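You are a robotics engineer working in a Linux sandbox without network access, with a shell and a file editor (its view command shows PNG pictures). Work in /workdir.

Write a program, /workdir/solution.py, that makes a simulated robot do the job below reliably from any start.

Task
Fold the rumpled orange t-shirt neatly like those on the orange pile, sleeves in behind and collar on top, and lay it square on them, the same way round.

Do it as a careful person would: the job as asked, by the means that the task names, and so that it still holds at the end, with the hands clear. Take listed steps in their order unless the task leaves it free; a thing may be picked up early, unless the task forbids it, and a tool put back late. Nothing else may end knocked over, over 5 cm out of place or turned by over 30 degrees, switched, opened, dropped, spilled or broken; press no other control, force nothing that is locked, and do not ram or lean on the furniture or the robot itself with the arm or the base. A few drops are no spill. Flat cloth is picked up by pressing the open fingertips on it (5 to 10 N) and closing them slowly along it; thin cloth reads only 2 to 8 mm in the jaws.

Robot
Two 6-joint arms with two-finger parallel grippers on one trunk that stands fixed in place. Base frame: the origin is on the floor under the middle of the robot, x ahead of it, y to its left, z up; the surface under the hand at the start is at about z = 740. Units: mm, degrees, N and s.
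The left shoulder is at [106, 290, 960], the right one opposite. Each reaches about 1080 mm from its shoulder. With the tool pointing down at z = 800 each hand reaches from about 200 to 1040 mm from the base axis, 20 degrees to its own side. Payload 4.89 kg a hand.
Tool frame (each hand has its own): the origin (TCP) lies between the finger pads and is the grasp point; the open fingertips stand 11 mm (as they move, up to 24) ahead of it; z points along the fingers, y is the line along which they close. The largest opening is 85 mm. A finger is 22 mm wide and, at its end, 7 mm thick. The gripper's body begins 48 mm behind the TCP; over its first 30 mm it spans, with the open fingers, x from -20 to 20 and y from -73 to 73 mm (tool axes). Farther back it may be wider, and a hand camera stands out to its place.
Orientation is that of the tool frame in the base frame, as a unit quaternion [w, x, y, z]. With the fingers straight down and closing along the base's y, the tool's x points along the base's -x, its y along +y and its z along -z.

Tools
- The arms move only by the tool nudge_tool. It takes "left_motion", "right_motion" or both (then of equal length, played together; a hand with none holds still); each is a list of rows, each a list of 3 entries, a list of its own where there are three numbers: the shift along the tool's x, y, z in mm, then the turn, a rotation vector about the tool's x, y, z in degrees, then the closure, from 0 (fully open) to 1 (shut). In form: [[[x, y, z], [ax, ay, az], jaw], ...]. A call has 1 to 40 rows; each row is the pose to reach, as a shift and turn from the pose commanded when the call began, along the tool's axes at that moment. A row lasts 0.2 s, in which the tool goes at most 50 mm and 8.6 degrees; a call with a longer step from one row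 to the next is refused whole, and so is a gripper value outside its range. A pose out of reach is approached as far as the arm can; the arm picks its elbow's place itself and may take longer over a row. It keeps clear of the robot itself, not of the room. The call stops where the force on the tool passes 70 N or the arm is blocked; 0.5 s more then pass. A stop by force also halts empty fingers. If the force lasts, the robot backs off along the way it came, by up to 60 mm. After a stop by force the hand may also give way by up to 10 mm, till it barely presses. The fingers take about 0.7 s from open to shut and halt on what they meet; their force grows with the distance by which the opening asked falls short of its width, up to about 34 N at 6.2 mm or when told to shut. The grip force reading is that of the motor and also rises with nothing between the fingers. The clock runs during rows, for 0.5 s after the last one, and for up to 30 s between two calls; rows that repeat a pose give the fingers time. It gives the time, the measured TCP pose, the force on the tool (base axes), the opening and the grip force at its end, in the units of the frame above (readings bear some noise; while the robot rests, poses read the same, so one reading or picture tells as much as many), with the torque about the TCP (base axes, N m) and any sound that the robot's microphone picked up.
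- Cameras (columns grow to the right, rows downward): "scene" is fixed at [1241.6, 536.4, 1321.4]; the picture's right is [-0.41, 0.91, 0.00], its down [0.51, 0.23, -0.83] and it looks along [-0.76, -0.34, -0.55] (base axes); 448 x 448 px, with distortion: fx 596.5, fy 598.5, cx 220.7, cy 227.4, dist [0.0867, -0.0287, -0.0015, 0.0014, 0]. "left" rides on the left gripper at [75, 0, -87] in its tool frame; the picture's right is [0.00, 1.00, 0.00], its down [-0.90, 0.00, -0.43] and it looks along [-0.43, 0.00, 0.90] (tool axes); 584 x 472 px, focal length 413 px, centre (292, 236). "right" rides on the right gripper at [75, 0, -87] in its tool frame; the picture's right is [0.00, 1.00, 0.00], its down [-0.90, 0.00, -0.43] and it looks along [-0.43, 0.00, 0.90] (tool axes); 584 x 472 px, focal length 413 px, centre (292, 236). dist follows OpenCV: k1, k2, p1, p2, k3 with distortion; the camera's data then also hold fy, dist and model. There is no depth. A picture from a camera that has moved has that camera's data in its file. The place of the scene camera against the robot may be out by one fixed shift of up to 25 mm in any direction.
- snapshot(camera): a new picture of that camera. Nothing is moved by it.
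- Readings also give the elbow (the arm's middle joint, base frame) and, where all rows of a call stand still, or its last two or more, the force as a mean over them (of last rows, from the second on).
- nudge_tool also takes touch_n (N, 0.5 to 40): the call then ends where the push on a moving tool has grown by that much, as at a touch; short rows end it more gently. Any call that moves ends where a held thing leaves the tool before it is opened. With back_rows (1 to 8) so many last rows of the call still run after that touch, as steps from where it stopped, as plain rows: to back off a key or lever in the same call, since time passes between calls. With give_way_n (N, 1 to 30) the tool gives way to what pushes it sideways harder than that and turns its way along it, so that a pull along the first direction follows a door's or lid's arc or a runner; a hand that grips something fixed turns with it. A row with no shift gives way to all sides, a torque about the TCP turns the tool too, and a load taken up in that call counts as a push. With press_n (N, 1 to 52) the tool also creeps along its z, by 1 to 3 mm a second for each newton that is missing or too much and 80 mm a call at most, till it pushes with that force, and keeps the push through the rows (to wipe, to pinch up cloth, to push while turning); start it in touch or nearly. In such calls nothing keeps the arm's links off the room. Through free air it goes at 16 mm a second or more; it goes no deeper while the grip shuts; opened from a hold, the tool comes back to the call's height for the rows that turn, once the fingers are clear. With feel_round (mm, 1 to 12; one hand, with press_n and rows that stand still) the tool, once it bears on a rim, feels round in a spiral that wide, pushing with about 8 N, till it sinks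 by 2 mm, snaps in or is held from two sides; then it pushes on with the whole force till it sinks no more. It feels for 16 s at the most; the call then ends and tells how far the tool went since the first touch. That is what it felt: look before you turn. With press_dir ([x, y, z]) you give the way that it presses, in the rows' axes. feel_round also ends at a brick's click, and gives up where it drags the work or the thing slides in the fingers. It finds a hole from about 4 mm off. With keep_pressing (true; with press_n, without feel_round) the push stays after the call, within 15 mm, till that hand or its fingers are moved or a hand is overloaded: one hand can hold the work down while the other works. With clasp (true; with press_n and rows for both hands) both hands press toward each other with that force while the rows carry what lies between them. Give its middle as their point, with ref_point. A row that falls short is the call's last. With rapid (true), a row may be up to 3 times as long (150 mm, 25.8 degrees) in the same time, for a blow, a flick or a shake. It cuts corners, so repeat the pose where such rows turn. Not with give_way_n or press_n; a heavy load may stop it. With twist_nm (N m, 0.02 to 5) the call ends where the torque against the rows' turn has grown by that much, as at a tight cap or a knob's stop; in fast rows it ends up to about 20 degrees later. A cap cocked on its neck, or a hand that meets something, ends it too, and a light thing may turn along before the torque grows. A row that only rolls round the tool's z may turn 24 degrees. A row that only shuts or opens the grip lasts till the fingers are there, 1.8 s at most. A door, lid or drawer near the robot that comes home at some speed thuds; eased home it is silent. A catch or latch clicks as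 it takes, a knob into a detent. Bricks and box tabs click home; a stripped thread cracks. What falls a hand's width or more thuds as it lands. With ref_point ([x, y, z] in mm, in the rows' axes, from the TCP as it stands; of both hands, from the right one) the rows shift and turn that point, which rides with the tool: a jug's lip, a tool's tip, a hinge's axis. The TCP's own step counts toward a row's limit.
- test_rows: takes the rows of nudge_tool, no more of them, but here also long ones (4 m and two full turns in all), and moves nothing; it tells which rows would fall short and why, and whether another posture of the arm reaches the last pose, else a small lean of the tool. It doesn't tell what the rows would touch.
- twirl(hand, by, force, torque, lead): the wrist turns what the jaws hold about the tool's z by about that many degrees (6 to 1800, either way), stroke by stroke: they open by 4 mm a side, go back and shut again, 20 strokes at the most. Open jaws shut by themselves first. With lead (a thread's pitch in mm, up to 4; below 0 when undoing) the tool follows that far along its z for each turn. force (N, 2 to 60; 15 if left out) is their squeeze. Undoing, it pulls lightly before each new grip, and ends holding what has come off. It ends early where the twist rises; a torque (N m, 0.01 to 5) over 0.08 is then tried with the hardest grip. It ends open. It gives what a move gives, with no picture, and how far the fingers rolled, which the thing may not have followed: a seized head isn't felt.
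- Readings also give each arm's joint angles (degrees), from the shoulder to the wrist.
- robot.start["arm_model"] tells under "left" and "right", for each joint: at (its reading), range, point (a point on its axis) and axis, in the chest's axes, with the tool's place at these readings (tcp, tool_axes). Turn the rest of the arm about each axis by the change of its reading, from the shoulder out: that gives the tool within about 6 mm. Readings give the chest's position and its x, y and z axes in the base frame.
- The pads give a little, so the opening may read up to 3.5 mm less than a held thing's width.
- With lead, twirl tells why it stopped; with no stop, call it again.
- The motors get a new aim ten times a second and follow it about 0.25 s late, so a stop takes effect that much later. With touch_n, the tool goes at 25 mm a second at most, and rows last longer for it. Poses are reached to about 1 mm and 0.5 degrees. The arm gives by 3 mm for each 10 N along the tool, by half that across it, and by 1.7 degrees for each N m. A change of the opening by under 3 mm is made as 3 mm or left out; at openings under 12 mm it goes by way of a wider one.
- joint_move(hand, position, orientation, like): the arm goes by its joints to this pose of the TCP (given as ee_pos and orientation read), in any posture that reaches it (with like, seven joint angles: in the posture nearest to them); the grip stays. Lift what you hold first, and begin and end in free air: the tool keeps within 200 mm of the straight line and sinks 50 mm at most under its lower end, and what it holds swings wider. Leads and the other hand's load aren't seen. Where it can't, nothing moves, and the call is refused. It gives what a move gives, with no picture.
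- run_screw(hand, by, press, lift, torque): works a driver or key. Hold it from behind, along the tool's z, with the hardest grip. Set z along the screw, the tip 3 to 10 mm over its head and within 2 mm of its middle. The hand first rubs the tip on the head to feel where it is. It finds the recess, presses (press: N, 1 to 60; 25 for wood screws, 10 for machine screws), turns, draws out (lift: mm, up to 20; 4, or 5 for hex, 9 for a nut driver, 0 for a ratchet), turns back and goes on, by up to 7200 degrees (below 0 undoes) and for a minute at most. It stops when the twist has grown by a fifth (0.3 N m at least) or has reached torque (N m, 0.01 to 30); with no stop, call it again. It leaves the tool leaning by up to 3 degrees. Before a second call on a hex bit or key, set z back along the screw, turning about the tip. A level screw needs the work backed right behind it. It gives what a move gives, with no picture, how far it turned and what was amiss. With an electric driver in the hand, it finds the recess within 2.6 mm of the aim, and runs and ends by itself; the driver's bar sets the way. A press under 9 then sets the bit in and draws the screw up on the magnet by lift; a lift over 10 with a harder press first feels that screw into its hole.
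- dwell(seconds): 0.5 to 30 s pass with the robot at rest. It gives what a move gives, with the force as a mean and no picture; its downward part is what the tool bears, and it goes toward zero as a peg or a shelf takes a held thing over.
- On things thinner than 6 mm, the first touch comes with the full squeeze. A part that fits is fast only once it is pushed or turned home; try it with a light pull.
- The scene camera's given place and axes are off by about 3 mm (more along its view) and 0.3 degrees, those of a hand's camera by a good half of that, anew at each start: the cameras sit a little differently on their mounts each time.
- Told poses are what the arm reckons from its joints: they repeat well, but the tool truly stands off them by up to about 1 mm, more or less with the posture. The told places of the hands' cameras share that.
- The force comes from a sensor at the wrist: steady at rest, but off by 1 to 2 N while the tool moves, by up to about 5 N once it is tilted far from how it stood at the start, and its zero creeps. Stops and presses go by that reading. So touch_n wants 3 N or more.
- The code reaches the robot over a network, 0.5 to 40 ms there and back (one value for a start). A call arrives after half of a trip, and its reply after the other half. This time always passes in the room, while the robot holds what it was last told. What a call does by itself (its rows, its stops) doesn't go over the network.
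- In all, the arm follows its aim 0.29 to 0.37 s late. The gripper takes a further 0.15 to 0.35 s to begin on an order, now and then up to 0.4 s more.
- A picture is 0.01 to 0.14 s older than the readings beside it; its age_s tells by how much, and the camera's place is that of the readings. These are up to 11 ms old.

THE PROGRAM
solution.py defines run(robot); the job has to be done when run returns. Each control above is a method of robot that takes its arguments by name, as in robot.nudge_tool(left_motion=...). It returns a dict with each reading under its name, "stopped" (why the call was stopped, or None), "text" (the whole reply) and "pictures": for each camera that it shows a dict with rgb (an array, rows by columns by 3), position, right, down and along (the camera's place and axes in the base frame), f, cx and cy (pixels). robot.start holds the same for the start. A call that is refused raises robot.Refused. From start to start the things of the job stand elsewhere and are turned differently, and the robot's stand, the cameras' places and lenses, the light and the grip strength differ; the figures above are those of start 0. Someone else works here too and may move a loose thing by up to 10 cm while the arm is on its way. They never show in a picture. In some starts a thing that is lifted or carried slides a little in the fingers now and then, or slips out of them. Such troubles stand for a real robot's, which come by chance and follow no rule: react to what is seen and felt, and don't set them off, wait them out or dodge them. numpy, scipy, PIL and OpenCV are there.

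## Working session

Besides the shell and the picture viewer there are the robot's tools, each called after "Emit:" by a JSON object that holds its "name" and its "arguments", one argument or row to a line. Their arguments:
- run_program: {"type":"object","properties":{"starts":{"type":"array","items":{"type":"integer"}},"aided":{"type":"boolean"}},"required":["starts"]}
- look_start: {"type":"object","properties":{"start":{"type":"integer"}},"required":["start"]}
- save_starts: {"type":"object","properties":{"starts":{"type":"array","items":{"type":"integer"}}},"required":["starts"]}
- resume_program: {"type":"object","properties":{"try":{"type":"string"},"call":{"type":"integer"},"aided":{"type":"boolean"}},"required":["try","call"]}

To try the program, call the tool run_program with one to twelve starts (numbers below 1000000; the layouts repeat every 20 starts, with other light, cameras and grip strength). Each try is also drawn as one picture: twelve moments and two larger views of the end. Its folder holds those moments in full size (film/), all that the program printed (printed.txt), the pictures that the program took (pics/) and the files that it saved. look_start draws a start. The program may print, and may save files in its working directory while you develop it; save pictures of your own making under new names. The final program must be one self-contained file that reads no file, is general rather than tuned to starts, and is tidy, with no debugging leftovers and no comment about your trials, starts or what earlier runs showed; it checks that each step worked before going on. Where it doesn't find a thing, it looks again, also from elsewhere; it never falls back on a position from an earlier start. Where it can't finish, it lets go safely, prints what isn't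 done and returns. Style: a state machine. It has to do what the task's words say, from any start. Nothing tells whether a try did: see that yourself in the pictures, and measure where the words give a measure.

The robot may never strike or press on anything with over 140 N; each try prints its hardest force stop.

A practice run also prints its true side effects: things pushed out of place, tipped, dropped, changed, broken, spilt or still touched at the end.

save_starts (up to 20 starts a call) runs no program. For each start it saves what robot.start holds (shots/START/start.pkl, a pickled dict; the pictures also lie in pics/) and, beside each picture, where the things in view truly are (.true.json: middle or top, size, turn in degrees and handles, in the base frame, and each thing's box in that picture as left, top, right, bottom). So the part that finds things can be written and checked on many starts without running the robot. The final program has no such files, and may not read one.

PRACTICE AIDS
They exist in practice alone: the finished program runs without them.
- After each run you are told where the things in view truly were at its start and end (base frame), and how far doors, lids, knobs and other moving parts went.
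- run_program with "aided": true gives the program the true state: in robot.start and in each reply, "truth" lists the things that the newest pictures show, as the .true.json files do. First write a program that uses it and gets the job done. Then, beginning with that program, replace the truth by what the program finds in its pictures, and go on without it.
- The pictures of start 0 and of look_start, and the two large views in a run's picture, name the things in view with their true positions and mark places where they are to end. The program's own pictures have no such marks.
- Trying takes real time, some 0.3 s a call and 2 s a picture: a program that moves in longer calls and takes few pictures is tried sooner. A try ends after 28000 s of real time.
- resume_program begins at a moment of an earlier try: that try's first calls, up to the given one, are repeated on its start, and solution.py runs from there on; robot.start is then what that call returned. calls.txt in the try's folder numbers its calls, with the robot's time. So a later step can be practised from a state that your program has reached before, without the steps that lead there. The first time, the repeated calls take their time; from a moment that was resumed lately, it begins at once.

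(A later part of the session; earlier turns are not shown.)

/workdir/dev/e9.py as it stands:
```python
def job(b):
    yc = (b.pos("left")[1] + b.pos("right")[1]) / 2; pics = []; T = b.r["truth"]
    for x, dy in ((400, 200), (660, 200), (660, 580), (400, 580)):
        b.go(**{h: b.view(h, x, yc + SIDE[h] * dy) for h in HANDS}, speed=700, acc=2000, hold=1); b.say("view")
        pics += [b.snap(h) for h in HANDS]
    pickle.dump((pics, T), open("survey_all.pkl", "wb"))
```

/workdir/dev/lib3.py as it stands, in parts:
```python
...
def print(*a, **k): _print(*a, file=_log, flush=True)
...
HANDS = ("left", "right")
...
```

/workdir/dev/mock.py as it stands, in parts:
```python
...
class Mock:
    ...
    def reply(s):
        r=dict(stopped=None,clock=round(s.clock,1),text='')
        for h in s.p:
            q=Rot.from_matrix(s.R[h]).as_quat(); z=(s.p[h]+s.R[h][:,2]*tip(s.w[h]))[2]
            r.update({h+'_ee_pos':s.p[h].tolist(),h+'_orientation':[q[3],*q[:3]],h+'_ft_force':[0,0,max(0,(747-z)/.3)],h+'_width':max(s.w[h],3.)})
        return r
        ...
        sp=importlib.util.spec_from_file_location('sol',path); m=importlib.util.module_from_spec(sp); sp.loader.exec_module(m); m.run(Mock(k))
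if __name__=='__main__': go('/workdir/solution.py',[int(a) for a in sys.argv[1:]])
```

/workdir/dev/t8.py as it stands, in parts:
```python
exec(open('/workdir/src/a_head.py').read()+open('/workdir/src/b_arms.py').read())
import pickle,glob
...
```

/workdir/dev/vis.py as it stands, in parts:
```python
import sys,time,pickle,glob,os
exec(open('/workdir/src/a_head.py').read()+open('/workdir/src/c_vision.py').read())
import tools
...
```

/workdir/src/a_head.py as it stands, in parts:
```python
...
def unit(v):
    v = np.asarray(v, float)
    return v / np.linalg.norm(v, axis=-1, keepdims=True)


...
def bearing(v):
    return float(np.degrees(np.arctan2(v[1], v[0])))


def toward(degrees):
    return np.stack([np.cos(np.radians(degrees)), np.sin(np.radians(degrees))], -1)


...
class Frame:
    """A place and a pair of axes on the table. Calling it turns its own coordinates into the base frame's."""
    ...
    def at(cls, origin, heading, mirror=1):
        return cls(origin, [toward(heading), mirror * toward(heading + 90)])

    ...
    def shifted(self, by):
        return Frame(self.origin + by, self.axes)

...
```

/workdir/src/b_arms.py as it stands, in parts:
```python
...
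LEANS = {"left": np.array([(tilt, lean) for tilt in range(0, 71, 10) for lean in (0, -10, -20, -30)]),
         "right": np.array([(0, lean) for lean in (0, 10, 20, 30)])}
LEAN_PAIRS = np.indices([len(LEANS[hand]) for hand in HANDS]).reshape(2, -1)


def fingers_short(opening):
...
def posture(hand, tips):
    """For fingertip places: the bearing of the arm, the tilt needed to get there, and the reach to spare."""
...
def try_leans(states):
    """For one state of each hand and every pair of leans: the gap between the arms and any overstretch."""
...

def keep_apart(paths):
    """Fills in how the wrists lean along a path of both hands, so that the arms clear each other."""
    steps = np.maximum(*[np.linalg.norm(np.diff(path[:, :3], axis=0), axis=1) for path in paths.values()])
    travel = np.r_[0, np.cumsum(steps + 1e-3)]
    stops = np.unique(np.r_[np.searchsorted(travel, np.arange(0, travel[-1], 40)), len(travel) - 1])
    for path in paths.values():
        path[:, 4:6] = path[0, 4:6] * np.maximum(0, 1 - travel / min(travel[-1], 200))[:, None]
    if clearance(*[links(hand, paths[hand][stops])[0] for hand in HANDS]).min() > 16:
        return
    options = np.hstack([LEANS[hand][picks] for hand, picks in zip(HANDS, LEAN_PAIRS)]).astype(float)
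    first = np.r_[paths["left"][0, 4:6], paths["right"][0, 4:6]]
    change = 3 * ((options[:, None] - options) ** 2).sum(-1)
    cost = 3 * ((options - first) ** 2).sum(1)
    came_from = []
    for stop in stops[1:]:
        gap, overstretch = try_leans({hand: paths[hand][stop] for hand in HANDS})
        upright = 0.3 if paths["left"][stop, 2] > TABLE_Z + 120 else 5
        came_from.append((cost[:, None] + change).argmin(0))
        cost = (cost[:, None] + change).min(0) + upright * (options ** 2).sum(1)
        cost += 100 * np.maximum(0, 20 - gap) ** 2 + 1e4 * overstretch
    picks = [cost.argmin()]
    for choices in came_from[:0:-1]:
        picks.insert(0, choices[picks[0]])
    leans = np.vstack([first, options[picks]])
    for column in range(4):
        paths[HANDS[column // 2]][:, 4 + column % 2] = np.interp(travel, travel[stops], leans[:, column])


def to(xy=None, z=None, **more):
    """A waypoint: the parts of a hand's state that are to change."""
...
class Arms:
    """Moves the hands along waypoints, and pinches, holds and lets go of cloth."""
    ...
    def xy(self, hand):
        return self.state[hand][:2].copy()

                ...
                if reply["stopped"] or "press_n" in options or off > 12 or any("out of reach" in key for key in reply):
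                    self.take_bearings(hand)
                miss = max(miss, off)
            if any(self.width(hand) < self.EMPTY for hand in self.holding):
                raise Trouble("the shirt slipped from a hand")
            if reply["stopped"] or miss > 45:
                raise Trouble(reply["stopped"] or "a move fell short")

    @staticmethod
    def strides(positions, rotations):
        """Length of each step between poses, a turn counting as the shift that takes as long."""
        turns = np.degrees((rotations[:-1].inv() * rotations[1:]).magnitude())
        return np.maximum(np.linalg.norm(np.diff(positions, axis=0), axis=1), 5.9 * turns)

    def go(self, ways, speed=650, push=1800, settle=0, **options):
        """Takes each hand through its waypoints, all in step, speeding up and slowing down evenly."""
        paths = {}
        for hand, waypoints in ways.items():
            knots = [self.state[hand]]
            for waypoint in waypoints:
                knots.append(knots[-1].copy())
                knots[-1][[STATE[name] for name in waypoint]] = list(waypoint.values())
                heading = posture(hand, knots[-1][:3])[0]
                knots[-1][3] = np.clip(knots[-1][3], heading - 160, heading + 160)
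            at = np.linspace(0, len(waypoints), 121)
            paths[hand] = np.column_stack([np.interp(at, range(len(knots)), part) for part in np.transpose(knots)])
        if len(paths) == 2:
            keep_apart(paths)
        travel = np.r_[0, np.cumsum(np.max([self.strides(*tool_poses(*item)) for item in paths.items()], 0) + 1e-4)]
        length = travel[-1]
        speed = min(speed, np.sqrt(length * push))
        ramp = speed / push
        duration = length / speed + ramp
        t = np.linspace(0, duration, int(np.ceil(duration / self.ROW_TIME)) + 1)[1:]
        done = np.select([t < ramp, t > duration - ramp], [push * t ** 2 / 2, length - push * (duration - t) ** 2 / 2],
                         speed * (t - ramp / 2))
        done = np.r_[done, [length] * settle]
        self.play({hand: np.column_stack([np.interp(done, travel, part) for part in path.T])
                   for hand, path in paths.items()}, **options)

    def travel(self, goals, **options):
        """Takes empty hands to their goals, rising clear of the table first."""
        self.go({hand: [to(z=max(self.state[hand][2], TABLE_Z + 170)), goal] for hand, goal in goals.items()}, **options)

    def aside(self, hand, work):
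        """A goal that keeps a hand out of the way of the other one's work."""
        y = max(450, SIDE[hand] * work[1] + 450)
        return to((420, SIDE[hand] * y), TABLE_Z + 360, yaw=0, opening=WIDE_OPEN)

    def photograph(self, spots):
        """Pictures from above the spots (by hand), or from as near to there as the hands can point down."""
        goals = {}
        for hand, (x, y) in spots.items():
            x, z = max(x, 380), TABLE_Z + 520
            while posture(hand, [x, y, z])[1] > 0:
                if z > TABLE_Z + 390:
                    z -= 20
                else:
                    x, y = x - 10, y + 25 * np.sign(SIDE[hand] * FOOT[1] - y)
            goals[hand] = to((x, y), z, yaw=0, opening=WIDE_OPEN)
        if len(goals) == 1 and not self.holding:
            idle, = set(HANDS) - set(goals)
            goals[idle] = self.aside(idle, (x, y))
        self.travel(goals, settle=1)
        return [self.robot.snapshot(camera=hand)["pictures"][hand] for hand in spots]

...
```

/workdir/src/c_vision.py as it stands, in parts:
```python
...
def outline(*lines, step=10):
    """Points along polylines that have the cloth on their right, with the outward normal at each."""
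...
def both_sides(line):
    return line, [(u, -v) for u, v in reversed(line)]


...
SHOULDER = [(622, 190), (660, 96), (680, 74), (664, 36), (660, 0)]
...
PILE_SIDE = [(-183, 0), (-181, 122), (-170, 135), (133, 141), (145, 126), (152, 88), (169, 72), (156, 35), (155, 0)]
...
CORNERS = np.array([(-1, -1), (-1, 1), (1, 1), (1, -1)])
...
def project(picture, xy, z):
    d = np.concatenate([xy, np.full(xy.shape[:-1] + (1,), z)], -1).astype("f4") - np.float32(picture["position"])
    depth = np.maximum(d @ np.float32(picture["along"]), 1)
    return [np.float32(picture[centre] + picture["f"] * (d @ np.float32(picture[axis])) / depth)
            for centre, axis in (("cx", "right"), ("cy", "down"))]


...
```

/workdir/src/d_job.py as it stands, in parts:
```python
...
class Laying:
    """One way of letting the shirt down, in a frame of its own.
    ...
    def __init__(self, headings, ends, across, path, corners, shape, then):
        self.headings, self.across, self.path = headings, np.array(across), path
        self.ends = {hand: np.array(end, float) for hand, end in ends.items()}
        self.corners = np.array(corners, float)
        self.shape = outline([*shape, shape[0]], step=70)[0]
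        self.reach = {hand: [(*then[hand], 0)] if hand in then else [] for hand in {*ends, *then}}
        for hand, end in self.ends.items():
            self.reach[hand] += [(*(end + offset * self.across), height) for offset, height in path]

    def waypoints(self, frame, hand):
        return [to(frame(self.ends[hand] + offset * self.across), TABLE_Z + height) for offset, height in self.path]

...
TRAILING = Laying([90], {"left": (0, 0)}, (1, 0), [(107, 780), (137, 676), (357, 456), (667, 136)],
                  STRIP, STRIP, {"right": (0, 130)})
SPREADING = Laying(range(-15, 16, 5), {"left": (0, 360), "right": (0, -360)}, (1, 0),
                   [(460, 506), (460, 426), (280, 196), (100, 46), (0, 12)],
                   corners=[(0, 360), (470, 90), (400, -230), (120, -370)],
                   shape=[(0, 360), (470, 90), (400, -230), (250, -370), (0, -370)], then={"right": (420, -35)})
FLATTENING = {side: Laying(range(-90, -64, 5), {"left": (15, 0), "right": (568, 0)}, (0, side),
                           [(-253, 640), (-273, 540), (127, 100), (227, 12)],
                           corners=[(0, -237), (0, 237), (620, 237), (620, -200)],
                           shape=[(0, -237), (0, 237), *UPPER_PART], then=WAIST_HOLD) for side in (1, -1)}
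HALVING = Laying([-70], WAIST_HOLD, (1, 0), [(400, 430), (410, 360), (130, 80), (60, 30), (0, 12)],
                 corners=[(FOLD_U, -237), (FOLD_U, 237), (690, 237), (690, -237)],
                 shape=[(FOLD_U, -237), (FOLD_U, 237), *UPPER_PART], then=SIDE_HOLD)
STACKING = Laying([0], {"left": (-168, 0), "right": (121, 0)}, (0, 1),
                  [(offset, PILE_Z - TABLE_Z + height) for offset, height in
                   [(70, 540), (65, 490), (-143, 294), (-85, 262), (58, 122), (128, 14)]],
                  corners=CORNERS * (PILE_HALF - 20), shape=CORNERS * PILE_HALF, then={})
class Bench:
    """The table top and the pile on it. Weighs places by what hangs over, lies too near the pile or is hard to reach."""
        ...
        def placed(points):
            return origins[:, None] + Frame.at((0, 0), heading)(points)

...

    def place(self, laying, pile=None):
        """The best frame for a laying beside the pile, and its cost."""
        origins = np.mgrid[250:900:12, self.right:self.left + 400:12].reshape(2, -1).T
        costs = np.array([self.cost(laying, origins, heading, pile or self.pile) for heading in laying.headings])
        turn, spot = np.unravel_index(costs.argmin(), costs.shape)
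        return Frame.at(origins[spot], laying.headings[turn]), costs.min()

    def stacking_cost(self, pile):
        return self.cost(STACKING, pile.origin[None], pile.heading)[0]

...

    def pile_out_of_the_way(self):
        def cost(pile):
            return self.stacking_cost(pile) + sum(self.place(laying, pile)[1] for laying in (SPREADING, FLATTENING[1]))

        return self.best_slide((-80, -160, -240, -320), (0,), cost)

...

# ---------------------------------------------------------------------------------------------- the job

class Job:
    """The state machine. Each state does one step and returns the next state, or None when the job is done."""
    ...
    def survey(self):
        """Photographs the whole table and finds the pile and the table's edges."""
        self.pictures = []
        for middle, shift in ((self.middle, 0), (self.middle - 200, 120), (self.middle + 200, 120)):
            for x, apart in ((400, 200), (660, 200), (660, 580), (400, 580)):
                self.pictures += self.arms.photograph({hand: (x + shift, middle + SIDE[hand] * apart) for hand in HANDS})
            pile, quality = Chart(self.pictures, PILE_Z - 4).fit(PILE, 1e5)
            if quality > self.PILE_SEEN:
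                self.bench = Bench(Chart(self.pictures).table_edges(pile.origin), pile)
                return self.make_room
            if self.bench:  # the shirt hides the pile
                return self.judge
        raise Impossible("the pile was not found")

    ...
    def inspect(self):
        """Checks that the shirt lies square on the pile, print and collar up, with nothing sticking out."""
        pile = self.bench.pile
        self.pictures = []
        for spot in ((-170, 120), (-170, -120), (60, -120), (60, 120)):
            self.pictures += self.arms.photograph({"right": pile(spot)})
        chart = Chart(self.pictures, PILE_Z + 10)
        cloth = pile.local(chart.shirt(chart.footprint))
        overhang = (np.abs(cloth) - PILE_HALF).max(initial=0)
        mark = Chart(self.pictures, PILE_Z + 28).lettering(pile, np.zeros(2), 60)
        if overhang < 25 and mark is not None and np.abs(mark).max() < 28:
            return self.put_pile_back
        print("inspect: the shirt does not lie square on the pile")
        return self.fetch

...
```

```bash
cd /workdir/dev; cat > world.py <<'E'
"""offline: the real program against a kinematic mock with drawn pictures"""
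import sys,time,pickle,glob,numpy as np,cv2
import mock
SRC=''.join(open('/workdir/src/'+f).read() for f in ('a_head.py','b_arms.py','c_vision.py','d_job.py'))
exec(SRC)
L={0:(722,-2,-8,410,1000,831,311,725,407),1:(827,-229,-3,310,800,665,48,544,124),2:(732,-767,-13,260,346,692,-400,550,-415),3:(567,-387,11,260,645,630,-117,490,-87),
4:(824,-276,7,260,850,605,131,476,193),5:(763,-268,9,310,800,705,142,585,221),6:(755,-335,-13,210,700,548,1,429,81),7:(700,-374,-16,310,700,751,-55,619,-2),8:(640,-387,22,260,750,683,-11,545,26),
9:(730,-335,20,410,700,760,-54,648,34),10:(701,-354,-17,210,700,549,-15,433,67),11:(842,-295,-13,360,750,736,112,593,108),12:(667,-287,19,310,800,715,129,581,177),13:(592,-372,-5,210,700,614,-75,501,12),
14:(660,-797,18,210,300,669,-439,543,-371),15:(934,-502,-8,410,500,824,-233,681,-227),16:(794,-483,-1,360,645,751,0,610,17),17:(545,-388,-3,210,700,628,-61,521,33),18:(642,-439,-15,310,600,737,-140,627,-50),19:(711,-283,18,360,750,719,-8,600,72)}
ORANGE,INK=(215,95,40),(70,55,50)
class World(mock.Mock):
    def __init__(s,k):
        super().__init__(k); px,py,ph,s.near,s.left,cx,cy,tx,ty=L[k]
        s.pile=Frame.at((px,py),ph); f=Frame.at((cx,cy),bearing([tx-cx,ty-cy])); s.on=False
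        s.shapes=[(f(110*toward(np.arange(0,360,15))),ORANGE),(f([(0,50),(150,12),(150,-12),(0,-50)]),ORANGE)]
    def snapshot(s,camera):
        s.n+=1; r=s.reply(); R=s.R[camera]
        p=dict(position=s.p[camera]+R@[75,0,-87],right=R@[0,1,0],down=R@unit([-.9,0,-.43]),along=R@unit([-.43,0,.9]),f=413.,cx=292.,cy=236.)
        im=np.full((472,584,3),110,'u1')
        def fill(P,z,c):
            P=outline([*P,P[0]],step=20)[0] if len(P)<5 and c!=INK and np.ptp(P,axis=0).max()>500 else np.array(P,float)
            u,v=project(p,P,z); cv2.fillPoly(im,[np.int32(np.c_[u,v].clip(-3000,3000)*16)],c,shift=4)
        fill(np.array([(s.near,s.left),(s.near+880,s.left),(s.near+880,s.left-1500),(s.near,s.left-1500)]),740,(200,170,120))
        for P,c in s.shapes: fill(P,746,c)
        for z in (750,775)+((795,) if s.on else ()): fill(s.pile(np.vstack(both_sides(PILE_SIDE))),z,ORANGE)
        if s.on: fill(s.pile(CORNERS*[18,75]),807,INK)
        p['rgb']=im; r['pictures']={camera:p}; return r
def play(k,verbose):
    w=World(k); job=Job(w); placed={}
    def spy(self,laying,pile=None,f=Bench.place):
        r=f(self,laying,pile); placed[laying]=r; return r
    f0=Bench.place; Bench.place=spy
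    p0=Arms.play; notes=[]
    def play_(self,rows,**o):
        if 'press_n' in o: notes.append(' '.join(f"{h[0]}{rows[h][0][:2].round().astype(int).tolist()}y{rows[h][0][3]:.0f}t{max(rows[h][0][4],posture(h,rows[h][0][:3])[1]):.0f}l{rows[h][0][5]:.0f}" for h in rows))
        p0(self,rows,**o)
    Arms.play=play_
    def lay(f,poly): w.shapes=[(f(poly),ORANGE),(f(CORNERS*[18,75]+[505,0]),INK)]
    state=job.survey
    while state:
        t=time.process_time(); name=state.__name__; state=state(); info=''
        if name=='unfold':
            F,c=placed[SPREADING]; a=bearing(F((462,77))-F((0,346)))
            f=Frame.at((0,0),F.heading-41); f=f.shifted(F((-9,346))-f((0,237)))
            lay(f,[(0,237),(400,237),(392,295),(525,345),(612,200),(660,96),(680,-74),(620,-200),(525,-250)]); info=(placed[TRAILING][0].origin,round(placed[TRAILING][1]),F.origin,round(F.heading),round(c))
        if name=='flatten':
            F,c=placed[FLATTENING[1]]; lay(F,[(0,-237),(0,237),(400,237),(525,290),*SHOULDER,*[(u,-v) for u,v in SHOULDER[::-1]],(525,-290),(400,-237)]); info=(F.origin,round(F.heading),round(c))
        if name=='halve':
            F,c=placed[HALVING]; lay(F,[(320,-237),(320,237),(525,290),*SHOULDER,*[(u,-v) for u,v in SHOULDER[::-1]],(525,-290)]); info=(F((330,0)).round(),round(c))
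        if name=='stack' and state.__name__=='inspect': w.shapes=[]; w.on=True; info=round(job.bench.stacking_cost(job.bench.pile))
        if verbose and name not in('look','judge','survey','make_room','inspect','put_pile_back') or verbose>1: print(f'  {name} {w.clock:.0f}s #{w.n} cpu {time.process_time()-t:.1f}',info,*notes)
        notes.clear()
        if w.n>400: print('LOOP'); break
    Bench.place=f0; Arms.play=p0
# the mock's pile follows the hand; the trailed shirt appears when the left hand ends its trail
d0,q0,g0=Job.drag_pile,Job.push_pile,Arms.go
def drag(self,goal): d0(self,goal); w=self.arms.robot; print('   drag',(goal.origin-w.pile.origin).round()); w.pile=Frame(goal.origin,w.pile.axes)
def push(self,goal): q0(self,goal); w=self.arms.robot; print('   push',(goal.origin-w.pile.origin).round()); w.pile=Frame(goal.origin,w.pile.axes)
def go(self,ways,*a,**k):
    g0(self,ways,*a,**k)
    if list(ways)==['left'] and len(ways['left'])==3 and self.state['left'][2]<900:
        self.robot.shapes=[(self.xy('left')+np.array([(0,0),(80,-300),(0,-667),(-60,-600),(-80,-300)]),ORANGE)]
Job.drag_pile,Job.push_pile,Arms.go=drag,push,go
if __name__=='__main__':
    for k in map(int,sys.argv[2:]): print('layout',k); play(k,int(sys.argv[1]))
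E
python3 world.py 2 6
```

```text
layout 6
  survey 7s #12 cpu 3.1 
  make_room 7s #12 cpu 2.7 
  judge 7s #12 cpu 3.1 
  unfold 40s #32 cpu 2.2 (array([502.,  42.]), 54, array([334., 246.]), 0, 213) l[432, 79]y-30t0l0 r[496, 63]y0t0l0
  look 45s #40 cpu 0.3 
  judge 45s #40 cpu 2.4 
  flatten 60s #46 cpu 0.4 (array([610., 618.]), -90, 96) l[326, 573]y139t0l0 r[750, 214]y-11t5l0
  look 66s #54 cpu 0.3 
  judge 66s #54 cpu 1.5 
start 6 call 60 CLOSE 7 [752. 421. 846.] [354. 276. 846.]
  halve 80s #60 cpu 0.6 (array([567., 332.]), 83) l[812, 288]y-0t0l0 r[393, 288]y-0t0l0
  look 85s #68 cpu 0.5 
  judge 85s #68 cpu 1.1 
  stack 103s #75 cpu 0.3 84 l[706, 378]y-70t0l0 r[803, 110]y-70t0l0
  inspect 110s #83 cpu 1.2 
  put_pile_back 110s #83 cpu 0.0 
```

```bash
cd /workdir/dev; sed -i 's/then={"right": (420, -35)})/then={"left": (-15, 340), "right": (420, -35)})/' ../src/d_job.py; (python3 world.py 1 0 1 2 3 4 5 6 7 8 9 > /tmp/w0.txt 2>&1 &  python3 world.py 1 10 11 12 13 14 15 16 17 18 19 > /tmp/w1.txt 2>&1; wait); cat /tmp/w0.txt /tmp/w1.txt | sed -e 's/array//g' -e 's/ cpu [0-9.]*//' -e 's/ #[0-9]*//'
```

```text
layout 0
  unfold 41s (([634., 342.]), 73, ([502.,  42.]), 0, 1120) l[729, 403]y-39t0l0 r[628, 363]y32t12l0
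  unfold 90s (([634., 342.]), 73, ([502.,  42.]), 0, 1120) l[580, -314]y34t0l0 r[628, 363]y32t12l0
  unfold 138s (([634., 342.]), 73, ([502.,  42.]), 0, 1120) l[580, -314]y34t0l0 r[628, 363]y32t12l0
  unfold 187s (([634., 342.]), 73, ([502.,  42.]), 0, 1120) l[580, -314]y34t0l0 r[628, 363]y32t12l0
  unfold 235s (([634., 342.]), 73, ([502.,  42.]), 0, 1120) l[580, -314]y34t0l0 r[628, 363]y32t12l0
  unfold 284s (([634., 342.]), 73, ([502.,  42.]), 0, 1120) l[580, -314]y34t0l0 r[628, 363]y32t12l0
  unfold 332s (([634., 342.]), 73, ([502.,  42.]), 0, 1120) l[580, -314]y34t0l0 r[628, 363]y32t12l0
  unfold 381s (([634., 342.]), 73, ([502.,  42.]), 0, 1120) l[580, -314]y34t0l0 r[628, 363]y32t12l0
  unfold 429s (([634., 342.]), 73, ([502.,  42.]), 0, 1120) l[580, -314]y34t0l0 r[628, 363]y32t12l0
  unfold 478s (([634., 342.]), 73, ([502.,  42.]), 0, 1120) l[580, -314]y34t0l0 r[628, 363]y32t12l0
LOOP
layout 1
  unfold 40s (([538.,  94.]), 57, ([430., 334.]), -15, 456) l[547, 122]y-29t0l0 r[532, 115]y0t0l0
  flatten 60s (([610., 670.]), -90, 180) l[507, 651]y124t0l0 r[823, 195]y17t15l0
start 1 call 60 CLOSE 4 [741. 435. 825.] [343. 290. 825.]
  halve 80s (([555., 348.]), 118) l[812, 340]y-0t0l0 r[393, 340]y-0t0l10
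  stack 103s 88 l[694, 394]y-70t0l0 r[791, 126]y-70t0l0
layout 2
  unfold 41s (([ 502., -226.]), 53, ([394., -94.]), 5, 58) l[553, -414]y-33t12l0 r[496, -205]y0t0l0
  flatten 62s (([610., 242.]), -90, 69) l[357, 231]y-36t0l0 r[811, -90]y-36t0l0
  halve 81s (([615., 244.]), 100) l[812, -88]y-0t0l0 r[393, -88]y-0t0l0
   drag [ 18. 360.]
  stack 95s  r[732, -764]y-38t0l0
  stack 119s 87 l[754, 290]y-70t0l0 r[851, 22]y-70t0l0
   push [ -19. -360.]
layout 3
  unfold 40s (([502., -60.]), 53, ([370., 204.]), -5, 87) l[494, -88]y-7t0l0 r[496, -39]y0t0l0
  flatten 60s (([610., 576.]), -90, 82) l[390, 530]y134t0l0 r[781, 136]y134t0l0
  halve 80s (([591., 254.]), 79) l[812, 246]y0t0l0 r[393, 246]y0t0l0
start 3 call 72 CLOSE -4 [ 396. -322. 1337.] [ 677. -302. 1340.]
start 3 call 73 CLOSE -13 [ 392. -337. 1315.] [ 673. -309. 1318.]
  stack 105s 73 l[730, 300]y-70t0l0 r[827, 32]y-70t0l0
layout 4
  unfold 40s (([502.,  26.]), 54, ([370., 266.]), -5, 213) l[479, 191]y-21t0l0 r[496, 47]y0t0l0
  flatten 60s (([610., 626.]), -90, 89) l[390, 592]y134t0l0 r[781, 198]y5t8l0
  halve 80s (([579., 316.]), 80) l[812, 296]y-0t0l0 r[393, 296]y-0t0l0
  stack 103s 135 l[718, 362]y-70t0l0 r[815, 94]y-70t0l0
layout 5
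  unfold 40s (([538.,  34.]), 56, ([370., 286.]), -5, 266) l[589, 219]y-36t0l0 r[532, 55]y0t0l0
  flatten 60s (([610., 622.]), -90, 103) l[390, 612]y134t0l0 r[781, 218]y14t11l0
  halve 80s (([567., 324.]), 93) l[812, 292]y-0t0l0 r[393, 292]y-0t0l0
  stack 103s 84 l[706, 370]y-70t0l0 r[803, 102]y-70t0l0
layout 6
  unfold 40s (([502.,  42.]), 54, ([370., 258.]), -5, 214) l[432, 79]y-30t0l0 r[496, 63]y0t0l0
  flatten 60s (([610., 618.]), -90, 96) l[390, 584]y134t0l0 r[781, 190]y-0t7l0
start 6 call 60 CLOSE 7 [752. 421. 846.] [354. 276. 846.]
  halve 80s (([567., 332.]), 83) l[812, 288]y-0t0l0 r[393, 288]y-0t0l0
  stack 103s 84 l[706, 378]y-70t0l0 r[803, 110]y-70t0l0
layout 7
  unfold 40s (([538.,   8.]), 56, ([370., 260.]), -5, 198) l[621, -4]y-17t0l0 r[532, 29]y-0t0l0
  flatten 60s (([610., 620.]), -90, 84) l[390, 586]y134t0l0 r[781, 192]y1t7l0
  halve 80s (([591., 286.]), 86) l[812, 290]y-0t0l0 r[393, 290]y-0t0l0
  stack 104s 81 l[730, 332]y-70t0l0 r[827, 64]y-70t0l0
layout 8
  unfold 40s (([502., -64.]), 53, ([370., 200.]), -5, 83) l[549, 26]y-17t0l0 r[496, -43]y-0t0l0
  flatten 60s (([610., 596.]), -90, 77) l[390, 526]y134t0l0 r[781, 132]y134t0l0
  halve 80s (([567., 322.]), 83) l[812, 266]y-0t0l0 r[393, 266]y-0t0l0
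   drag [-23.  55.]
  stack 91s  r[639, -385]y-10t0l0
start 8 call 84 CLOSE 4 [ 441. -321. 1286.] [ 707. -238. 1289.]
  stack 116s 76 l[706, 368]y-70t0l0 r[803, 100]y-70t0l0
   push [ 23. -56.]
layout 9
  unfold 40s (([634.,   6.]), 63, ([430., 234.]), -15, 131) l[651, 31]y-35t0l0 r[628, 27]y0t0l0
  flatten 60s (([670., 570.]), -90, 196) l[507, 551]y124t0l0 r[824, 95]y124t2l0
  halve 80s (([651., 284.]), 302) l[872, 240]y-0t10l0 r[453, 240]y-0t0l0
   drag [-21.  56.]
  stack 91s  r[729, -333]y-4t0l0
  stack 115s 81 l[790, 330]y-70t0l0 r[887, 62]y42t10l0
   push [ 20. -56.]
layout 10
  unfold 40s (([502.,  30.]), 54, ([370., 282.]), -5, 263) l[434, 65]y-30t0l0 r[496, 51]y0t0l0
  flatten 60s (([610., 618.]), -90, 91) l[390, 608]y134t0l0 r[781, 214]y13t10l0
  halve 80s (([567., 320.]), 83) l[812, 288]y-0t0l0 r[393, 288]y-0t0l0
  stack 103s 80 l[706, 366]y-70t0l0 r[803, 98]y-70t0l0
layout 11
  unfold 40s (([586.,  80.]), 61, ([370., 272.]), -5, 238) l[597, 109]y-2t0l0 r[580, 101]y0t0l0
  flatten 60s (([622., 632.]), -90, 160) l[390, 598]y134t0l0 r[781, 204]y9t9l0
  halve 80s (([603., 310.]), 171) l[824, 302]y-0t0l0 r[405, 302]y-0t0l0
  stack 102s 90 l[742, 356]y-70t0l0 r[839, 87]y-85t3l0
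layout 12
  unfold 40s (([538.,  34.]), 56, ([370., 274.]), -5, 233) l[584, 176]y-17t0l0 r[532, 55]y0t0l0
  flatten 60s (([610., 622.]), -90, 106) l[390, 600]y134t0l0 r[781, 206]y10t9l0
  halve 80s (([567., 324.]), 93) l[812, 292]y-0t0l0 r[393, 292]y-0t0l0
start 12 call 73 CLOSE 7 [ 514. -340. 1213.] [ 786. -272. 1216.]
  stack 104s 78 l[706, 370]y-70t0l0 r[803, 102]y-70t0l0
layout 13
  unfold 40s (([502., -42.]), 53, ([370., 210.]), -5, 101) l[504, 9]y-33t0l0 r[496, -21]y-0t0l0
  flatten 60s (([610., 582.]), -90, 76) l[390, 536]y134t0l0 r[781, 142]y134t0l0
  halve 80s (([591., 248.]), 78) l[812, 252]y0t0l0 r[393, 252]y0t0l0
  stack 104s 73 l[730, 294]y-70t0l0 r[827, 26]y-70t0l0
layout 14
  unfold 40s (([ 502., -260.]), 54, ([ 370., -140.]), 0, 57) l[546, -374]y-24t4l0 r[496, -239]y-0t0l0
  flatten 61s (([610., 232.]), -90, 72) l[361, 186]y-41t0l0 r[786, -172]y-41t0l0
  halve 80s (([543., 210.]), 447) l[812, -98]y-0t0l0 r[393, -98]y-0t0l0
   drag [-64. 455.]
  stack 96s  r[659, -795]y-43t0l0
start 14 call 84 CLOSE 2 [ 418. -314. 1315.] [ 691. -252. 1317.]
  stack 120s 74 l[681, 256]y-70t0l0 r[778, -12]y-70t0l0
   push [  64. -456.]
layout 15
  unfold 41s (([634., -96.]), 63, ([406.,  84.]), -10, 77) l[686, -227]y-3t0l0 r[628, -75]y-0t0l0
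  flatten 60s (([670., 468.]), -90, 96) l[455, 407]y-51t0l0 r[810, -20]y-51t0l0
  halve 80s (([651., 290.]), 294) l[872, 139]y0t0l0 r[453, 138]y0t0l10
   drag [-46. 215.]
  stack 92s  r[933, -500]y-14t0l0
  stack 115s 94 l[790, 336]y-70t0l0 r[887, 68]y40t10l0
   push [  46. -215.]
layout 16
  unfold 40s (([ 586., -108.]), 59, ([406., 180.]), -10, 65) l[612, 18]y-8t0l0 r[580, -87]y-0t0l0
  flatten 60s (([682., 468.]), -90, 78) l[455, 503]y129t0l0 r[810, 76]y129t0l0
  halve 80s (([603., 278.]), 106) l[884, 138]y0t0l0 r[465, 138]y0t0l10
   drag [  2. 160.]
  stack 91s  r[794, -481]y-15t0l0
  stack 115s 88 l[742, 324]y-70t0l0 r[839, 56]y-70t0l0
   push [  -2. -160.]
layout 17
  unfold 40s (([502., -64.]), 53, ([370., 200.]), -5, 89) l[524, 32]y-40t0l0 r[496, -43]y-0t0l0
  flatten 60s (([610., 560.]), -90, 75) l[390, 526]y134t0l0 r[781, 132]y134t0l0
  halve 80s (([591., 226.]), 78) l[812, 231]y0t0l0 r[393, 230]y0t0l0
start 17 call 73 CLOSE 8 [ 384. -296. 1323.] [ 669. -337. 1325.]
  stack 105s 71 l[729, 272]y-70t0l0 r[826, 4]y-70t0l0
layout 18
  unfold 40s (([538., -56.]), 55, ([358., 172.]), 0, 96) l[629, -53]y-35t0l0 r[532, -35]y0t0l0
  flatten 60s (([634., 532.]), -90, 80) l[349, 498]y139t0l0 r[774, 140]y139t0l0
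  halve 80s (([615., 198.]), 80) l[836, 202]y0t0l0 r[417, 202]y0t0l0
  stack 104s 79 l[754, 244]y-70t0l0 r[851, -24]y-70t0l0
layout 19
  unfold 40s (([586.,  44.]), 60, ([370., 260.]), -5, 209) l[603, 69]y-30t0l0 r[580, 65]y0t0l0
  flatten 60s (([622., 608.]), -90, 122) l[390, 586]y134t0l0 r[781, 192]y1t7l0
  halve 80s (([603., 274.]), 124) l[824, 278]y-0t0l0 r[405, 278]y-0t0l0
  stack 104s 81 l[742, 320]y-70t0l0 r[839, 52]y-70t0l0
```

```bash
cd /workdir/dev; python3 - <<'E'
p='/workdir/src/d_job.py'; s=open(p).read()
s=s.replace('''        self.shape = outline([*shape, shape[0]], step=70)[0]
''','''        rim = outline([*shape, shape[0]], step=70)[0]
        self.shape = np.vstack([rim, (rim[::3] + rim.mean(0)) / 2])
''')
old=s[s.index("    def place(self"):s.index("    def pile_out_of_the_way")]
new='''    @staticmethod
    def crowding(laying, frame):
        """What it costs to keep the arms apart along a laying."""
        if len(laying.ends) < 2:
            return 0
        cost = 0
        for left, right in zip(*[laying.waypoints(frame, hand) for hand in HANDS]):
            gaps, overstretch = try_leans({hand: np.r_[at["x"], at["y"], at["z"], np.zeros(4)]
                                           for hand, at in zip(HANDS, (left, right))})
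            cost += (3 * np.maximum(0, 24 - gaps) ** 2 + 100 * overstretch + 0.01 * (LEAN_OPTIONS ** 2).sum(1)).min()
        return cost

    def cheapest(self, laying, frames, costs):
        """The best of some frames for a laying, crowding included, and its cost."""
        best, tried = (None, np.inf), []
        for index in np.argsort(costs):
            if costs[index] > best[1] or len(tried) > 25:
                break
            frame = frames(index)
            if all(frame.heading != other.heading or np.linalg.norm(frame.origin - other.origin) > 30 for other in tried):
                tried.append(frame)
                best = min(best, (frame, costs[index] + self.crowding(laying, frame)), key=lambda option: option[1])
        return best

    def place(self, laying, pile=None):
        """The best frame for a laying beside the pile, and its cost."""
        origins = np.mgrid[250:900:12, self.right:self.left + 400:12].reshape(2, -1).T
        costs = np.concatenate([self.cost(laying, origins, heading, pile or self.pile) for heading in laying.headings])
        return self.cheapest(laying, lambda i: Frame.at(origins[i % len(origins)], laying.headings[i // len(origins)]), costs)

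    def pile_within_reach(self):
        """Where the pile is to stand for both hands to reach over it; the pile itself if it need not be slid."""
        slides = [(length, turn) for length in range(60, 500, 20) for turn in range(-20, 21, 10)]
        piles = [self.pile] + [self.pile.shifted(length * toward(self.pile.heading + 90 + turn)) for length, turn in slides]
        costs = self.cost(STACKING, np.array([pile.origin for pile in piles]), self.pile.heading)
        costs[1:] += [self.SLIDING + length + 3 * abs(turn) for length, turn in slides]
        return self.cheapest(STACKING, piles.__getitem__, costs)[0]

    def pile_out_of_the_way(self):
        """Where the pile is to stand to leave room for spreading the shirt; the pile itself if it need not be slid."""
        def cost(pile):
            slide = np.linalg.norm(pile.origin - self.pile.origin)
            return (self.cost(STACKING, pile.origin[None], pile.heading)[0] + self.place(SPREADING, pile)[1]
                    + slide + self.SLIDING * (slide > 0))

        return min([self.pile] + [self.pile.shifted(-length * self.pile.axes[1]) for length in (150, 230, 310, 390)], key=cost)
'''
s=s.replace(old,new+"@@")
a=s.index("@@"); b=s.index("\n\n# ---------------------------------------------------------------------------------------------- the job")
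s=s[:a]+s[b:]
s=s.replace("HALVING = Laying([-70],","HALVING = Laying((-65, -70, -75, -80),")
open(p,'w').write(s)
p='/workdir/src/b_arms.py'; s=open(p).read()
s=s.replace('''LEAN_PAIRS = np.indices([len(LEANS[hand]) for hand in HANDS]).reshape(2, -1)
''','''LEAN_PAIRS = np.indices([len(LEANS[hand]) for hand in HANDS]).reshape(2, -1)
LEAN_OPTIONS = np.hstack([LEANS[hand][picks] for hand, picks in zip(HANDS, LEAN_PAIRS)]).astype(float)
''').replace('''    options = np.hstack([LEANS[hand][picks] for hand, picks in zip(HANDS, LEAN_PAIRS)]).astype(float)
''','')
a=s.index("def keep_apart"); b=s.index("def to(")
s=s[:a]+s[a:b].replace("options","LEAN_OPTIONS")+s[b:]
open(p,'w').write(s)
E
sed -i 's/info=round(job.bench.stacking_cost(job.bench.pile))/info=(round(job.bench.cost(STACKING,w.pile.origin[None],w.pile.heading)[0]),round(Bench.crowding(STACKING,w.pile)))/; s/info=(F((330,0)).round(),round(c))/info=(F((330,0)).round(),round(F.heading),round(c))/' world.py
cat > all.sh <<'E'
cd /workdir/dev
(python3 world.py 1 0 1 2 3 4 5 6 7 8 9 > /tmp/w0.txt 2>&1 &  python3 world.py 1 10 11 12 13 14 15 16 17 18 19 > /tmp/w1.txt 2>&1; wait); cat /tmp/w0.txt /tmp/w1.txt | sed -e 's/array//g' -e 's/ cpu [0-9.]*//' -e 's/ #[0-9]*//' -e 's/t0l0//g' -e 's/  */ /g'
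E
bash all.sh | grep -v unfold
```

```text
layout 0
 drag [ -45. -307.]
 flatten 75s (([670., 582.]), -90, 233) l[507, 635]y124 r[823, 179]y14t13l0
start 0 call 75 CLOSE 5 [865. 334. 825.] [448. 261. 825.]
 halve 95s (([667., 281.]), -80, 122) l[872, 252]y-0 r[453, 252]y-0
 stack 118s (88, 6) l[812, 301]y-80 r[861, 21]y-80
 push [ 45. 307.]
layout 1
 flatten 60s (([610., 670.]), -90, 180) l[507, 651]y124 r[823, 195]y17t15l0
start 1 call 60 CLOSE 0 [781. 460. 846.] [367. 385. 846.]
 halve 80s (([583., 405.]), -80, 94) l[812, 340]y-0 r[393, 340]y-0t0l10
 stack 103s (88, 5) l[729, 425]y-80 r[778, 145]y-80
layout 2
 flatten 62s (([610., 242.]), -90, 69) l[357, 231]y-36 r[811, -90]y-36
 halve 81s (([571., 253.]), -80, 86) l[812, -88]y-0 r[393, -88]y-0
 drag [ 18. 360.]
 stack 95s r[732, -764]y-38
 stack 119s (87, 9) l[715, 273]y-80 r[765, -7]y-80
 push [ -19. -360.]
layout 3
 flatten 60s (([610., 576.]), -90, 82) l[390, 530]y134 r[781, 136]y134
start 3 call 60 CLOSE 5 [794. 396. 800.] [377. 323. 801.]
 halve 80s (([595., 347.]), -80, 80) l[812, 246]y0 r[393, 246]y0
 drag [-19. 98.]
 stack 91s r[566, -385]y-12
 stack 115s (69, 36) l[740, 367]y-80 r[789, 87]y-80
 push [ 19. -98.]
layout 4
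 flatten 60s (([610., 626.]), -90, 89) l[390, 592]y134 r[781, 198]y5t8l0
start 4 call 60 CLOSE 6 [793. 378. 825.] [376. 305. 825.]
 halve 80s (([595., 325.]), -80, 78) l[812, 296]y-0 r[393, 296]y-0
 stack 103s (141, 11) l[739, 345]y-80 r[789, 65]y-80
layout 5
 flatten 60s (([610., 622.]), -90, 103) l[390, 612]y134 r[781, 218]y14t11l0
start 5 call 60 CLOSE 5 [829. 386. 825.] [412. 313. 825.]
 halve 80s (([631., 333.]), -80, 82) l[812, 292]y-0 r[393, 292]y-0
 stack 103s (84, 21) l[777, 353]y-80 r[826, 73]y-80
layout 6
 flatten 60s (([610., 618.]), -90, 96) l[390, 584]y134 r[781, 190]y-0t7l0
start 6 call 60 CLOSE 7 [794. 390. 800.] [377. 317. 800.]
 halve 80s (([595., 341.]), -80, 78) l[812, 288]y-0 r[393, 288]y-0
 stack 103s (84, 6) l[740, 361]y-80 r[789, 81]y-80
layout 7
 flatten 60s (([610., 620.]), -90, 84) l[390, 586]y134 r[781, 192]y1t7l0
start 7 call 60 CLOSE 7 [829. 338. 846.] [412. 265. 846.]
 halve 80s (([631., 283.]), -80, 81) l[812, 290]y-0 r[393, 290]y-0
 stack 103s (81, 6) l[776, 303]y-80 r[825, 23]y-80
layout 8
 flatten 60s (([610., 596.]), -90, 77) l[390, 526]y134 r[781, 132]y134
start 8 call 60 CLOSE 1 [753. 479. 825.] [344. 405. 825.]
 halve 80s (([559., 427.]), -80, 99) l[812, 266]y-0 r[393, 266]y-0
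 drag [-68. 167.]
 stack 92s r[639, -385]y-10
 stack 116s (70, 21) l[705, 447]y-80 r[754, 167]y-80
 push [ 68. -167.]
layout 9
 flatten 60s (([670., 570.]), -90, 196) l[507, 551]y124 r[824, 95]y124t2l0
start 9 call 60 CLOSE 3 [865. 358. 825.] [448. 285. 825.]
 halve 80s (([667., 305.]), -80, 167) l[872, 240]y-0t10l0 r[453, 240]y-0
 drag [-21. 56.]
 stack 90s r[729, -333]y-4
 stack 115s (81, 14) l[812, 325]y-80 r[861, 45]y-80t3l0
 push [ 20. -56.]
layout 10
 flatten 60s (([610., 618.]), -90, 91) l[390, 608]y134 r[781, 214]y13t10l0
start 10 call 60 CLOSE 5 [793. 382. 825.] [376. 309. 825.]
 halve 80s (([595., 329.]), -80, 78) l[812, 288]y-0 r[393, 288]y-0
 stack 103s (81, 3) l[739, 349]y-80 r[789, 69]y-80
layout 11
 flatten 60s (([622., 632.]), -90, 160) l[390, 598]y134 r[781, 204]y9t9l0
start 11 call 60 CLOSE 8 [818. 404. 801.] [401. 331. 800.]
 halve 80s (([619., 355.]), -80, 107) l[824, 302]y-0 r[405, 302]y-0
 stack 102s (90, 6) l[765, 375]y-80 r[814, 95]y-80
layout 12
 flatten 60s (([610., 622.]), -90, 106) l[390, 600]y134 r[781, 206]y10t9l0
start 12 call 60 CLOSE 7 [818. 406. 800.] [401. 333. 801.]
 halve 80s (([619., 357.]), -80, 84) l[812, 292]y-0 r[393, 292]y-0
start 12 call 73 CLOSE 7 [ 515. -340. 1213.] [ 786. -272. 1216.]
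 stack 104s (78, 17) l[765, 377]y-80 r[814, 97]y-80
layout 13
 flatten 60s (([610., 582.]), -90, 76) l[390, 536]y134 r[781, 142]y134
 halve 80s (([595., 257.]), -80, 77) l[812, 252]y0 r[393, 252]y0
 stack 104s (73, 33) l[739, 277]y-80 r[789, -3]y-80
layout 14
 flatten 61s (([610., 232.]), -90, 72) l[361, 186]y-41 r[786, -172]y-41
 halve 80s (([559., 231.]), -80, 119) l[812, -98]y-0 r[393, -98]y-0
 drag [ 17. 480.]
 stack 96s r[659, -795]y-43
start 14 call 84 CLOSE 4 [ 526. -378. 1201.] [ 800. -316. 1204.]
 stack 120s (81, 23) l[703, 251]y-80 r[753, -29]y-80
 push [ -17. -480.]
layout 15
 flatten 60s (([670., 468.]), -90, 96) l[455, 407]y-51 r[810, -20]y-51
start 15 call 60 CLOSE 5 [865. 340. 825.] [448. 267. 825.]
 halve 80s (([667., 287.]), -80, 143) l[872, 139]y0 r[453, 138]y0t0l10
 drag [-46. 215.]
 stack 92s r[933, -500]y-14
 stack 115s (94, 3) l[812, 307]y-80 r[861, 27]y-80t1l0
 push [ 46. -215.]
layout 16
 flatten 60s (([682., 468.]), -90, 78) l[455, 503]y129 r[810, 76]y129
start 16 call 60 CLOSE 7 [853. 352. 825.] [436. 279. 825.]
 halve 80s (([655., 299.]), -80, 89) l[884, 138]y0 r[465, 138]y0t0l10
 drag [ 2. 160.]
 stack 91s r[794, -481]y-15
 stack 115s (88, 17) l[801, 319]y-80 r[850, 39]y-80
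 push [ -2. -160.]
layout 17
 flatten 60s (([610., 560.]), -90, 75) l[390, 526]y134 r[781, 132]y134
 halve 80s (([595., 235.]), -80, 76) l[812, 231]y0 r[393, 230]y0
start 17 call 73 CLOSE 5 [ 383. -294. 1318.] [ 668. -338. 1321.]
 stack 105s (71, 606) l[739, 255]y-80 r[789, -25]y-80
layout 18
 flatten 60s (([634., 532.]), -90, 80) l[349, 498]y139 r[774, 140]y139
 halve 80s (([631., 207.]), -80, 80) l[836, 202]y0 r[417, 202]y0
 stack 104s (79, 26) l[775, 227]y-80 r[825, -53]y-80
layout 19
 flatten 60s (([622., 608.]), -90, 122) l[390, 586]y134 r[781, 192]y1t7l0
start 19 call 60 CLOSE 1 [817. 396. 825.] [400. 323. 825.]
 halve 80s (([619., 343.]), -80, 98) l[824, 278]y-0 r[405, 278]y-0
 stack 104s (81, 14) l[765, 363]y-80 r[814, 83]y-80
```

```bash
cd /workdir/dev; cat > t9.py <<'E'
exec(open('/workdir/src/a_head.py').read()+open('/workdir/src/b_arms.py').read())
for hd in (-80,-70,-60):
  for F in ((619,343),(619,200),(560,280)):
    f=Frame.at(F,hd); out=[]
    for s,z in ((400,430),(270,220),(130,80),(60,30),(0,12)):
        st={h:np.r_[f((s,v)),740+z,hd+90,0,0,0] for h,v in (('left',202),('right',-217))}
        g,o=try_leans(st); c=3*np.maximum(0,20-g)**2+100*o+.05*(LEAN_OPTIONS**2).sum(1); i=c.argmin()
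        out.append((round(g[0]),round(g[i]),LEAN_OPTIONS[i].astype(int).tolist()))
    print(hd,F,out)
E
python3 t9.py
```

```text
-80 (619, 343) [(160, 160, [0, 0, 0, 0]), (39, 39, [0, 0, 0, 0]), (23, 23, [0, 0, 0, 0]), (31, 31, [0, 0, 0, 0]), (27, 27, [0, 0, 0, 0])]
-80 (619, 200) [(179, 179, [0, 0, 0, 0]), (130, 130, [0, 0, 0, 0]), (58, 58, [0, 0, 0, 0]), (63, 63, [0, 0, 0, 0]), (60, 60, [0, 0, 0, 0])]
-80 (560, 280) [(183, 183, [0, 0, 0, 0]), (78, 78, [0, 0, 0, 0]), (62, 62, [0, 0, 0, 0]), (45, 45, [0, 0, 0, 0]), (31, 31, [0, 0, 0, 0])]
-70 (619, 343) [(176, 176, [0, 0, 0, 0]), (90, 90, [0, 0, 0, 0]), (55, 55, [0, 0, 0, 0]), (60, 60, [0, 0, 0, 0]), (44, 44, [0, 0, 0, 0])]
-70 (619, 200) [(207, 207, [0, 0, 0, 0]), (184, 184, [0, 0, 0, 0]), (106, 106, [0, 0, 0, 0]), (105, 105, [0, 0, 0, 0]), (100, 100, [0, 0, 0, 0])]
-70 (560, 280) [(200, 200, [0, 0, 0, 0]), (123, 123, [0, 0, 0, 0]), (98, 98, [0, 0, 0, 0]), (81, 81, [0, 0, 0, 0]), (56, 56, [0, 0, 0, 0])]
-60 (619, 343) [(199, 199, [0, 0, 0, 0]), (144, 144, [0, 0, 0, 0]), (96, 96, [0, 0, 0, 0]), (99, 99, [0, 0, 0, 0]), (76, 76, [0, 0, 0, 0])]
-60 (619, 200) [(232, 232, [0, 0, 0, 0]), (234, 234, [0, 0, 0, 0]), (156, 156, [0, 0, 0, 0]), (152, 152, [0, 0, 0, 0]), (145, 145, [0, 0, 0, 0])]
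-60 (560, 280) [(221, 221, [0, 0, 0, 0]), (168, 168, [0, 0, 0, 0]), (138, 138, [0, 0, 0, 0]), (122, 122, [0, 0, 0, 0]), (91, 91, [0, 0, 0, 0])]
```

```bash
cd /workdir; grep -h -B1 -A1 -E "tight|  !" runs/01[2-5]*/log.txt | cut -c1-260 | head -40; tail -12 runs/015_start17/log.txt | cut -c1-200
```

```text
   truth [524, 128, 747] [[585, 483, 742], [411, 490, 741], [591, -26, 741], [467, -68, 745]] [526, -179, 742] 0.53 767.0
   ! right hand out of reach, approached as far as the arm can row 5 (row 5: the arm would meet the other arm; short by 7.0 mm and 0.0 degrees)
#61 [96.8s 1082r] down  l:[605, 180, 749, 0] F[0.0, -0.5, 1.0] w49.6 r:[418, 151, 749, 0] F[-0.2, 0.7, 1.2] w49.6
--
k 0.36
   ! left hand out of reach, approached as far as the arm can row 3 (row 3: the arm would meet the other arm; short by 25.0 mm and 0.0 degrees)
#67 [104.9s 1260r] half hang  l:[610, 177, 855, 0] F[-0.6, -0.9, -0.9] w6.8 r:[418, 156, 878, 0] F[0.9, 0.1, -0.5] w7.1
--
   truth [548, 292, 748] [[589, 644, 745], [434, 654, 742], [615, 149, 745], [516, 91, 746]] [540, -12, 742] 0.52 770.0
   ! left hand out of reach, approached as far as the arm can row 5 (row 5: the arm would meet the other arm; short by 93.0 mm and 0.0 degrees)
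   ! right hand out of reach, approached as far as the arm can row 5 (row 5: the arm would meet the other arm; short by 91.0 mm and 0.0 degrees)
   ! right hand out of reach, approached as far as the arm can row 4 (row 4: the arm would meet the other arm; short by 3.0 mm and 0.0 degrees)
#60 [101.2s 1139r] down  l:[587, 375, 805, 0] F[0.0, -0.6, 0.2] w34.8 r:[436, 277, 809, 0] F[-0.2, -0.2, 0.5] w34.8
--
   ! right hand out of reach, approached as far as the arm can row 5 (row 5: joint 3 at its end (1 is at the shoulder); short by 25.0 mm and 6.0 degrees)
   ! right hand out of reach, approached as far as the arm can row 4 (row 4: joint 3 at its end (1 is at the shoulder); short by 56.0 mm and 7.0 degrees)
--
   ! right hand out of reach, approached as far as the arm can row 5 (row 5: joint 3 at its end (1 is at the shoulder); short by 29.0 mm and 11.0 degrees)
   ! right hand out of reach, approached as far as the arm can row 4 (row 4: joint 3 at its end (1 is at the shoulder); short by 24.0 mm and 4.0 degrees)
   ! right hand out of reach, approached as far as the arm can row 5 (row 5: joint 3 at its end (1 is at the shoulder); short by 19.0 mm and 2.0 degrees)
#27 [52.5s 785r] pinch  l:[582, 327, 744, 46, 0, 0] F[-0.1, -0.4, 5.7] w3.1 r:[380, 114, 744, 46, 0, 0] F[1.3, -0.3, 6.4] w6.5
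bar 299 47
#28 [56.0s 891r] half hang  l:[894, -104, 1170, 20, 0, 0] F[0.6, -0.4, -0.6] w3.1 r:[613, -206, 1170, 20, 0, 0] F[-0.3, 0.6, -0.4] w2.0
   truth [729, -142, 974] [[864, 6, 874], [607, -77, 853], [523, -174, 838], [930, -52, 939]] [755, -136, 783] 0.15 1178.0
#30 [59.0s 991r] half laid  l:[757, 272, 752, 20, 0, 0] F[-0.1, -0.8, 1.6] w2.7 r:[476, 170, 752, 20, 0, 0] F[0.4, -0.9, 2.4] w2.0
#31 [61.4s 1041r] released  l:[750, 291, 822, 20, 0, 0] F[0.2, -0.2, -0.1] w40.1 r:[469, 189, 822, 20, 0, 0] F[0.1, 0.3, -0.1] w40.5
#37 [65.2s 1053r] survey half  l:[636, 271, 1260, 0, 0, 0] F[-0.7, 0.2, 0.1] w85.3 r:[636, -69, 1260, 0, 0, 0] F[-0.5, -0.1, 0.2] w85.3
   truth [654, 44, 753] [[856, 17, 747], [562, -42, 743], [486, -165, 746], [861, 103, 741]] [740, -124, 758] 0.45 793.0
neck from fold 376.45587397921014 hem [np.float64(284.0), np.float64(239.0)]
#41 [68.4s 1081r] down  l:[749, 264, 741, -70, 0, 0] F[-2.6, 0.5, 10.1] w36.7 r:[858, -36, 741, -70, 0, 0] F[-0.7, 0.3, 6.9] w36.4
#42 [75.8s 1309r] pinch  l:[749, 265, 746, -70, 0, 0] F[-1.0, -0.7, 8.0] w8.8 r:[858, -36, 742, -70, 0, 0] F[-2.0, -0.5, 8.0] w0.0
#42 [75.8s 1309r] abort  l:[749, 265, 746, -70, 0, 0] F[-1.0, -0.7, 8.0] w8.8 r:[858, -36, 742, -70, 0, 0] F[-2.0, -0.5, 8.0] w0.0
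```

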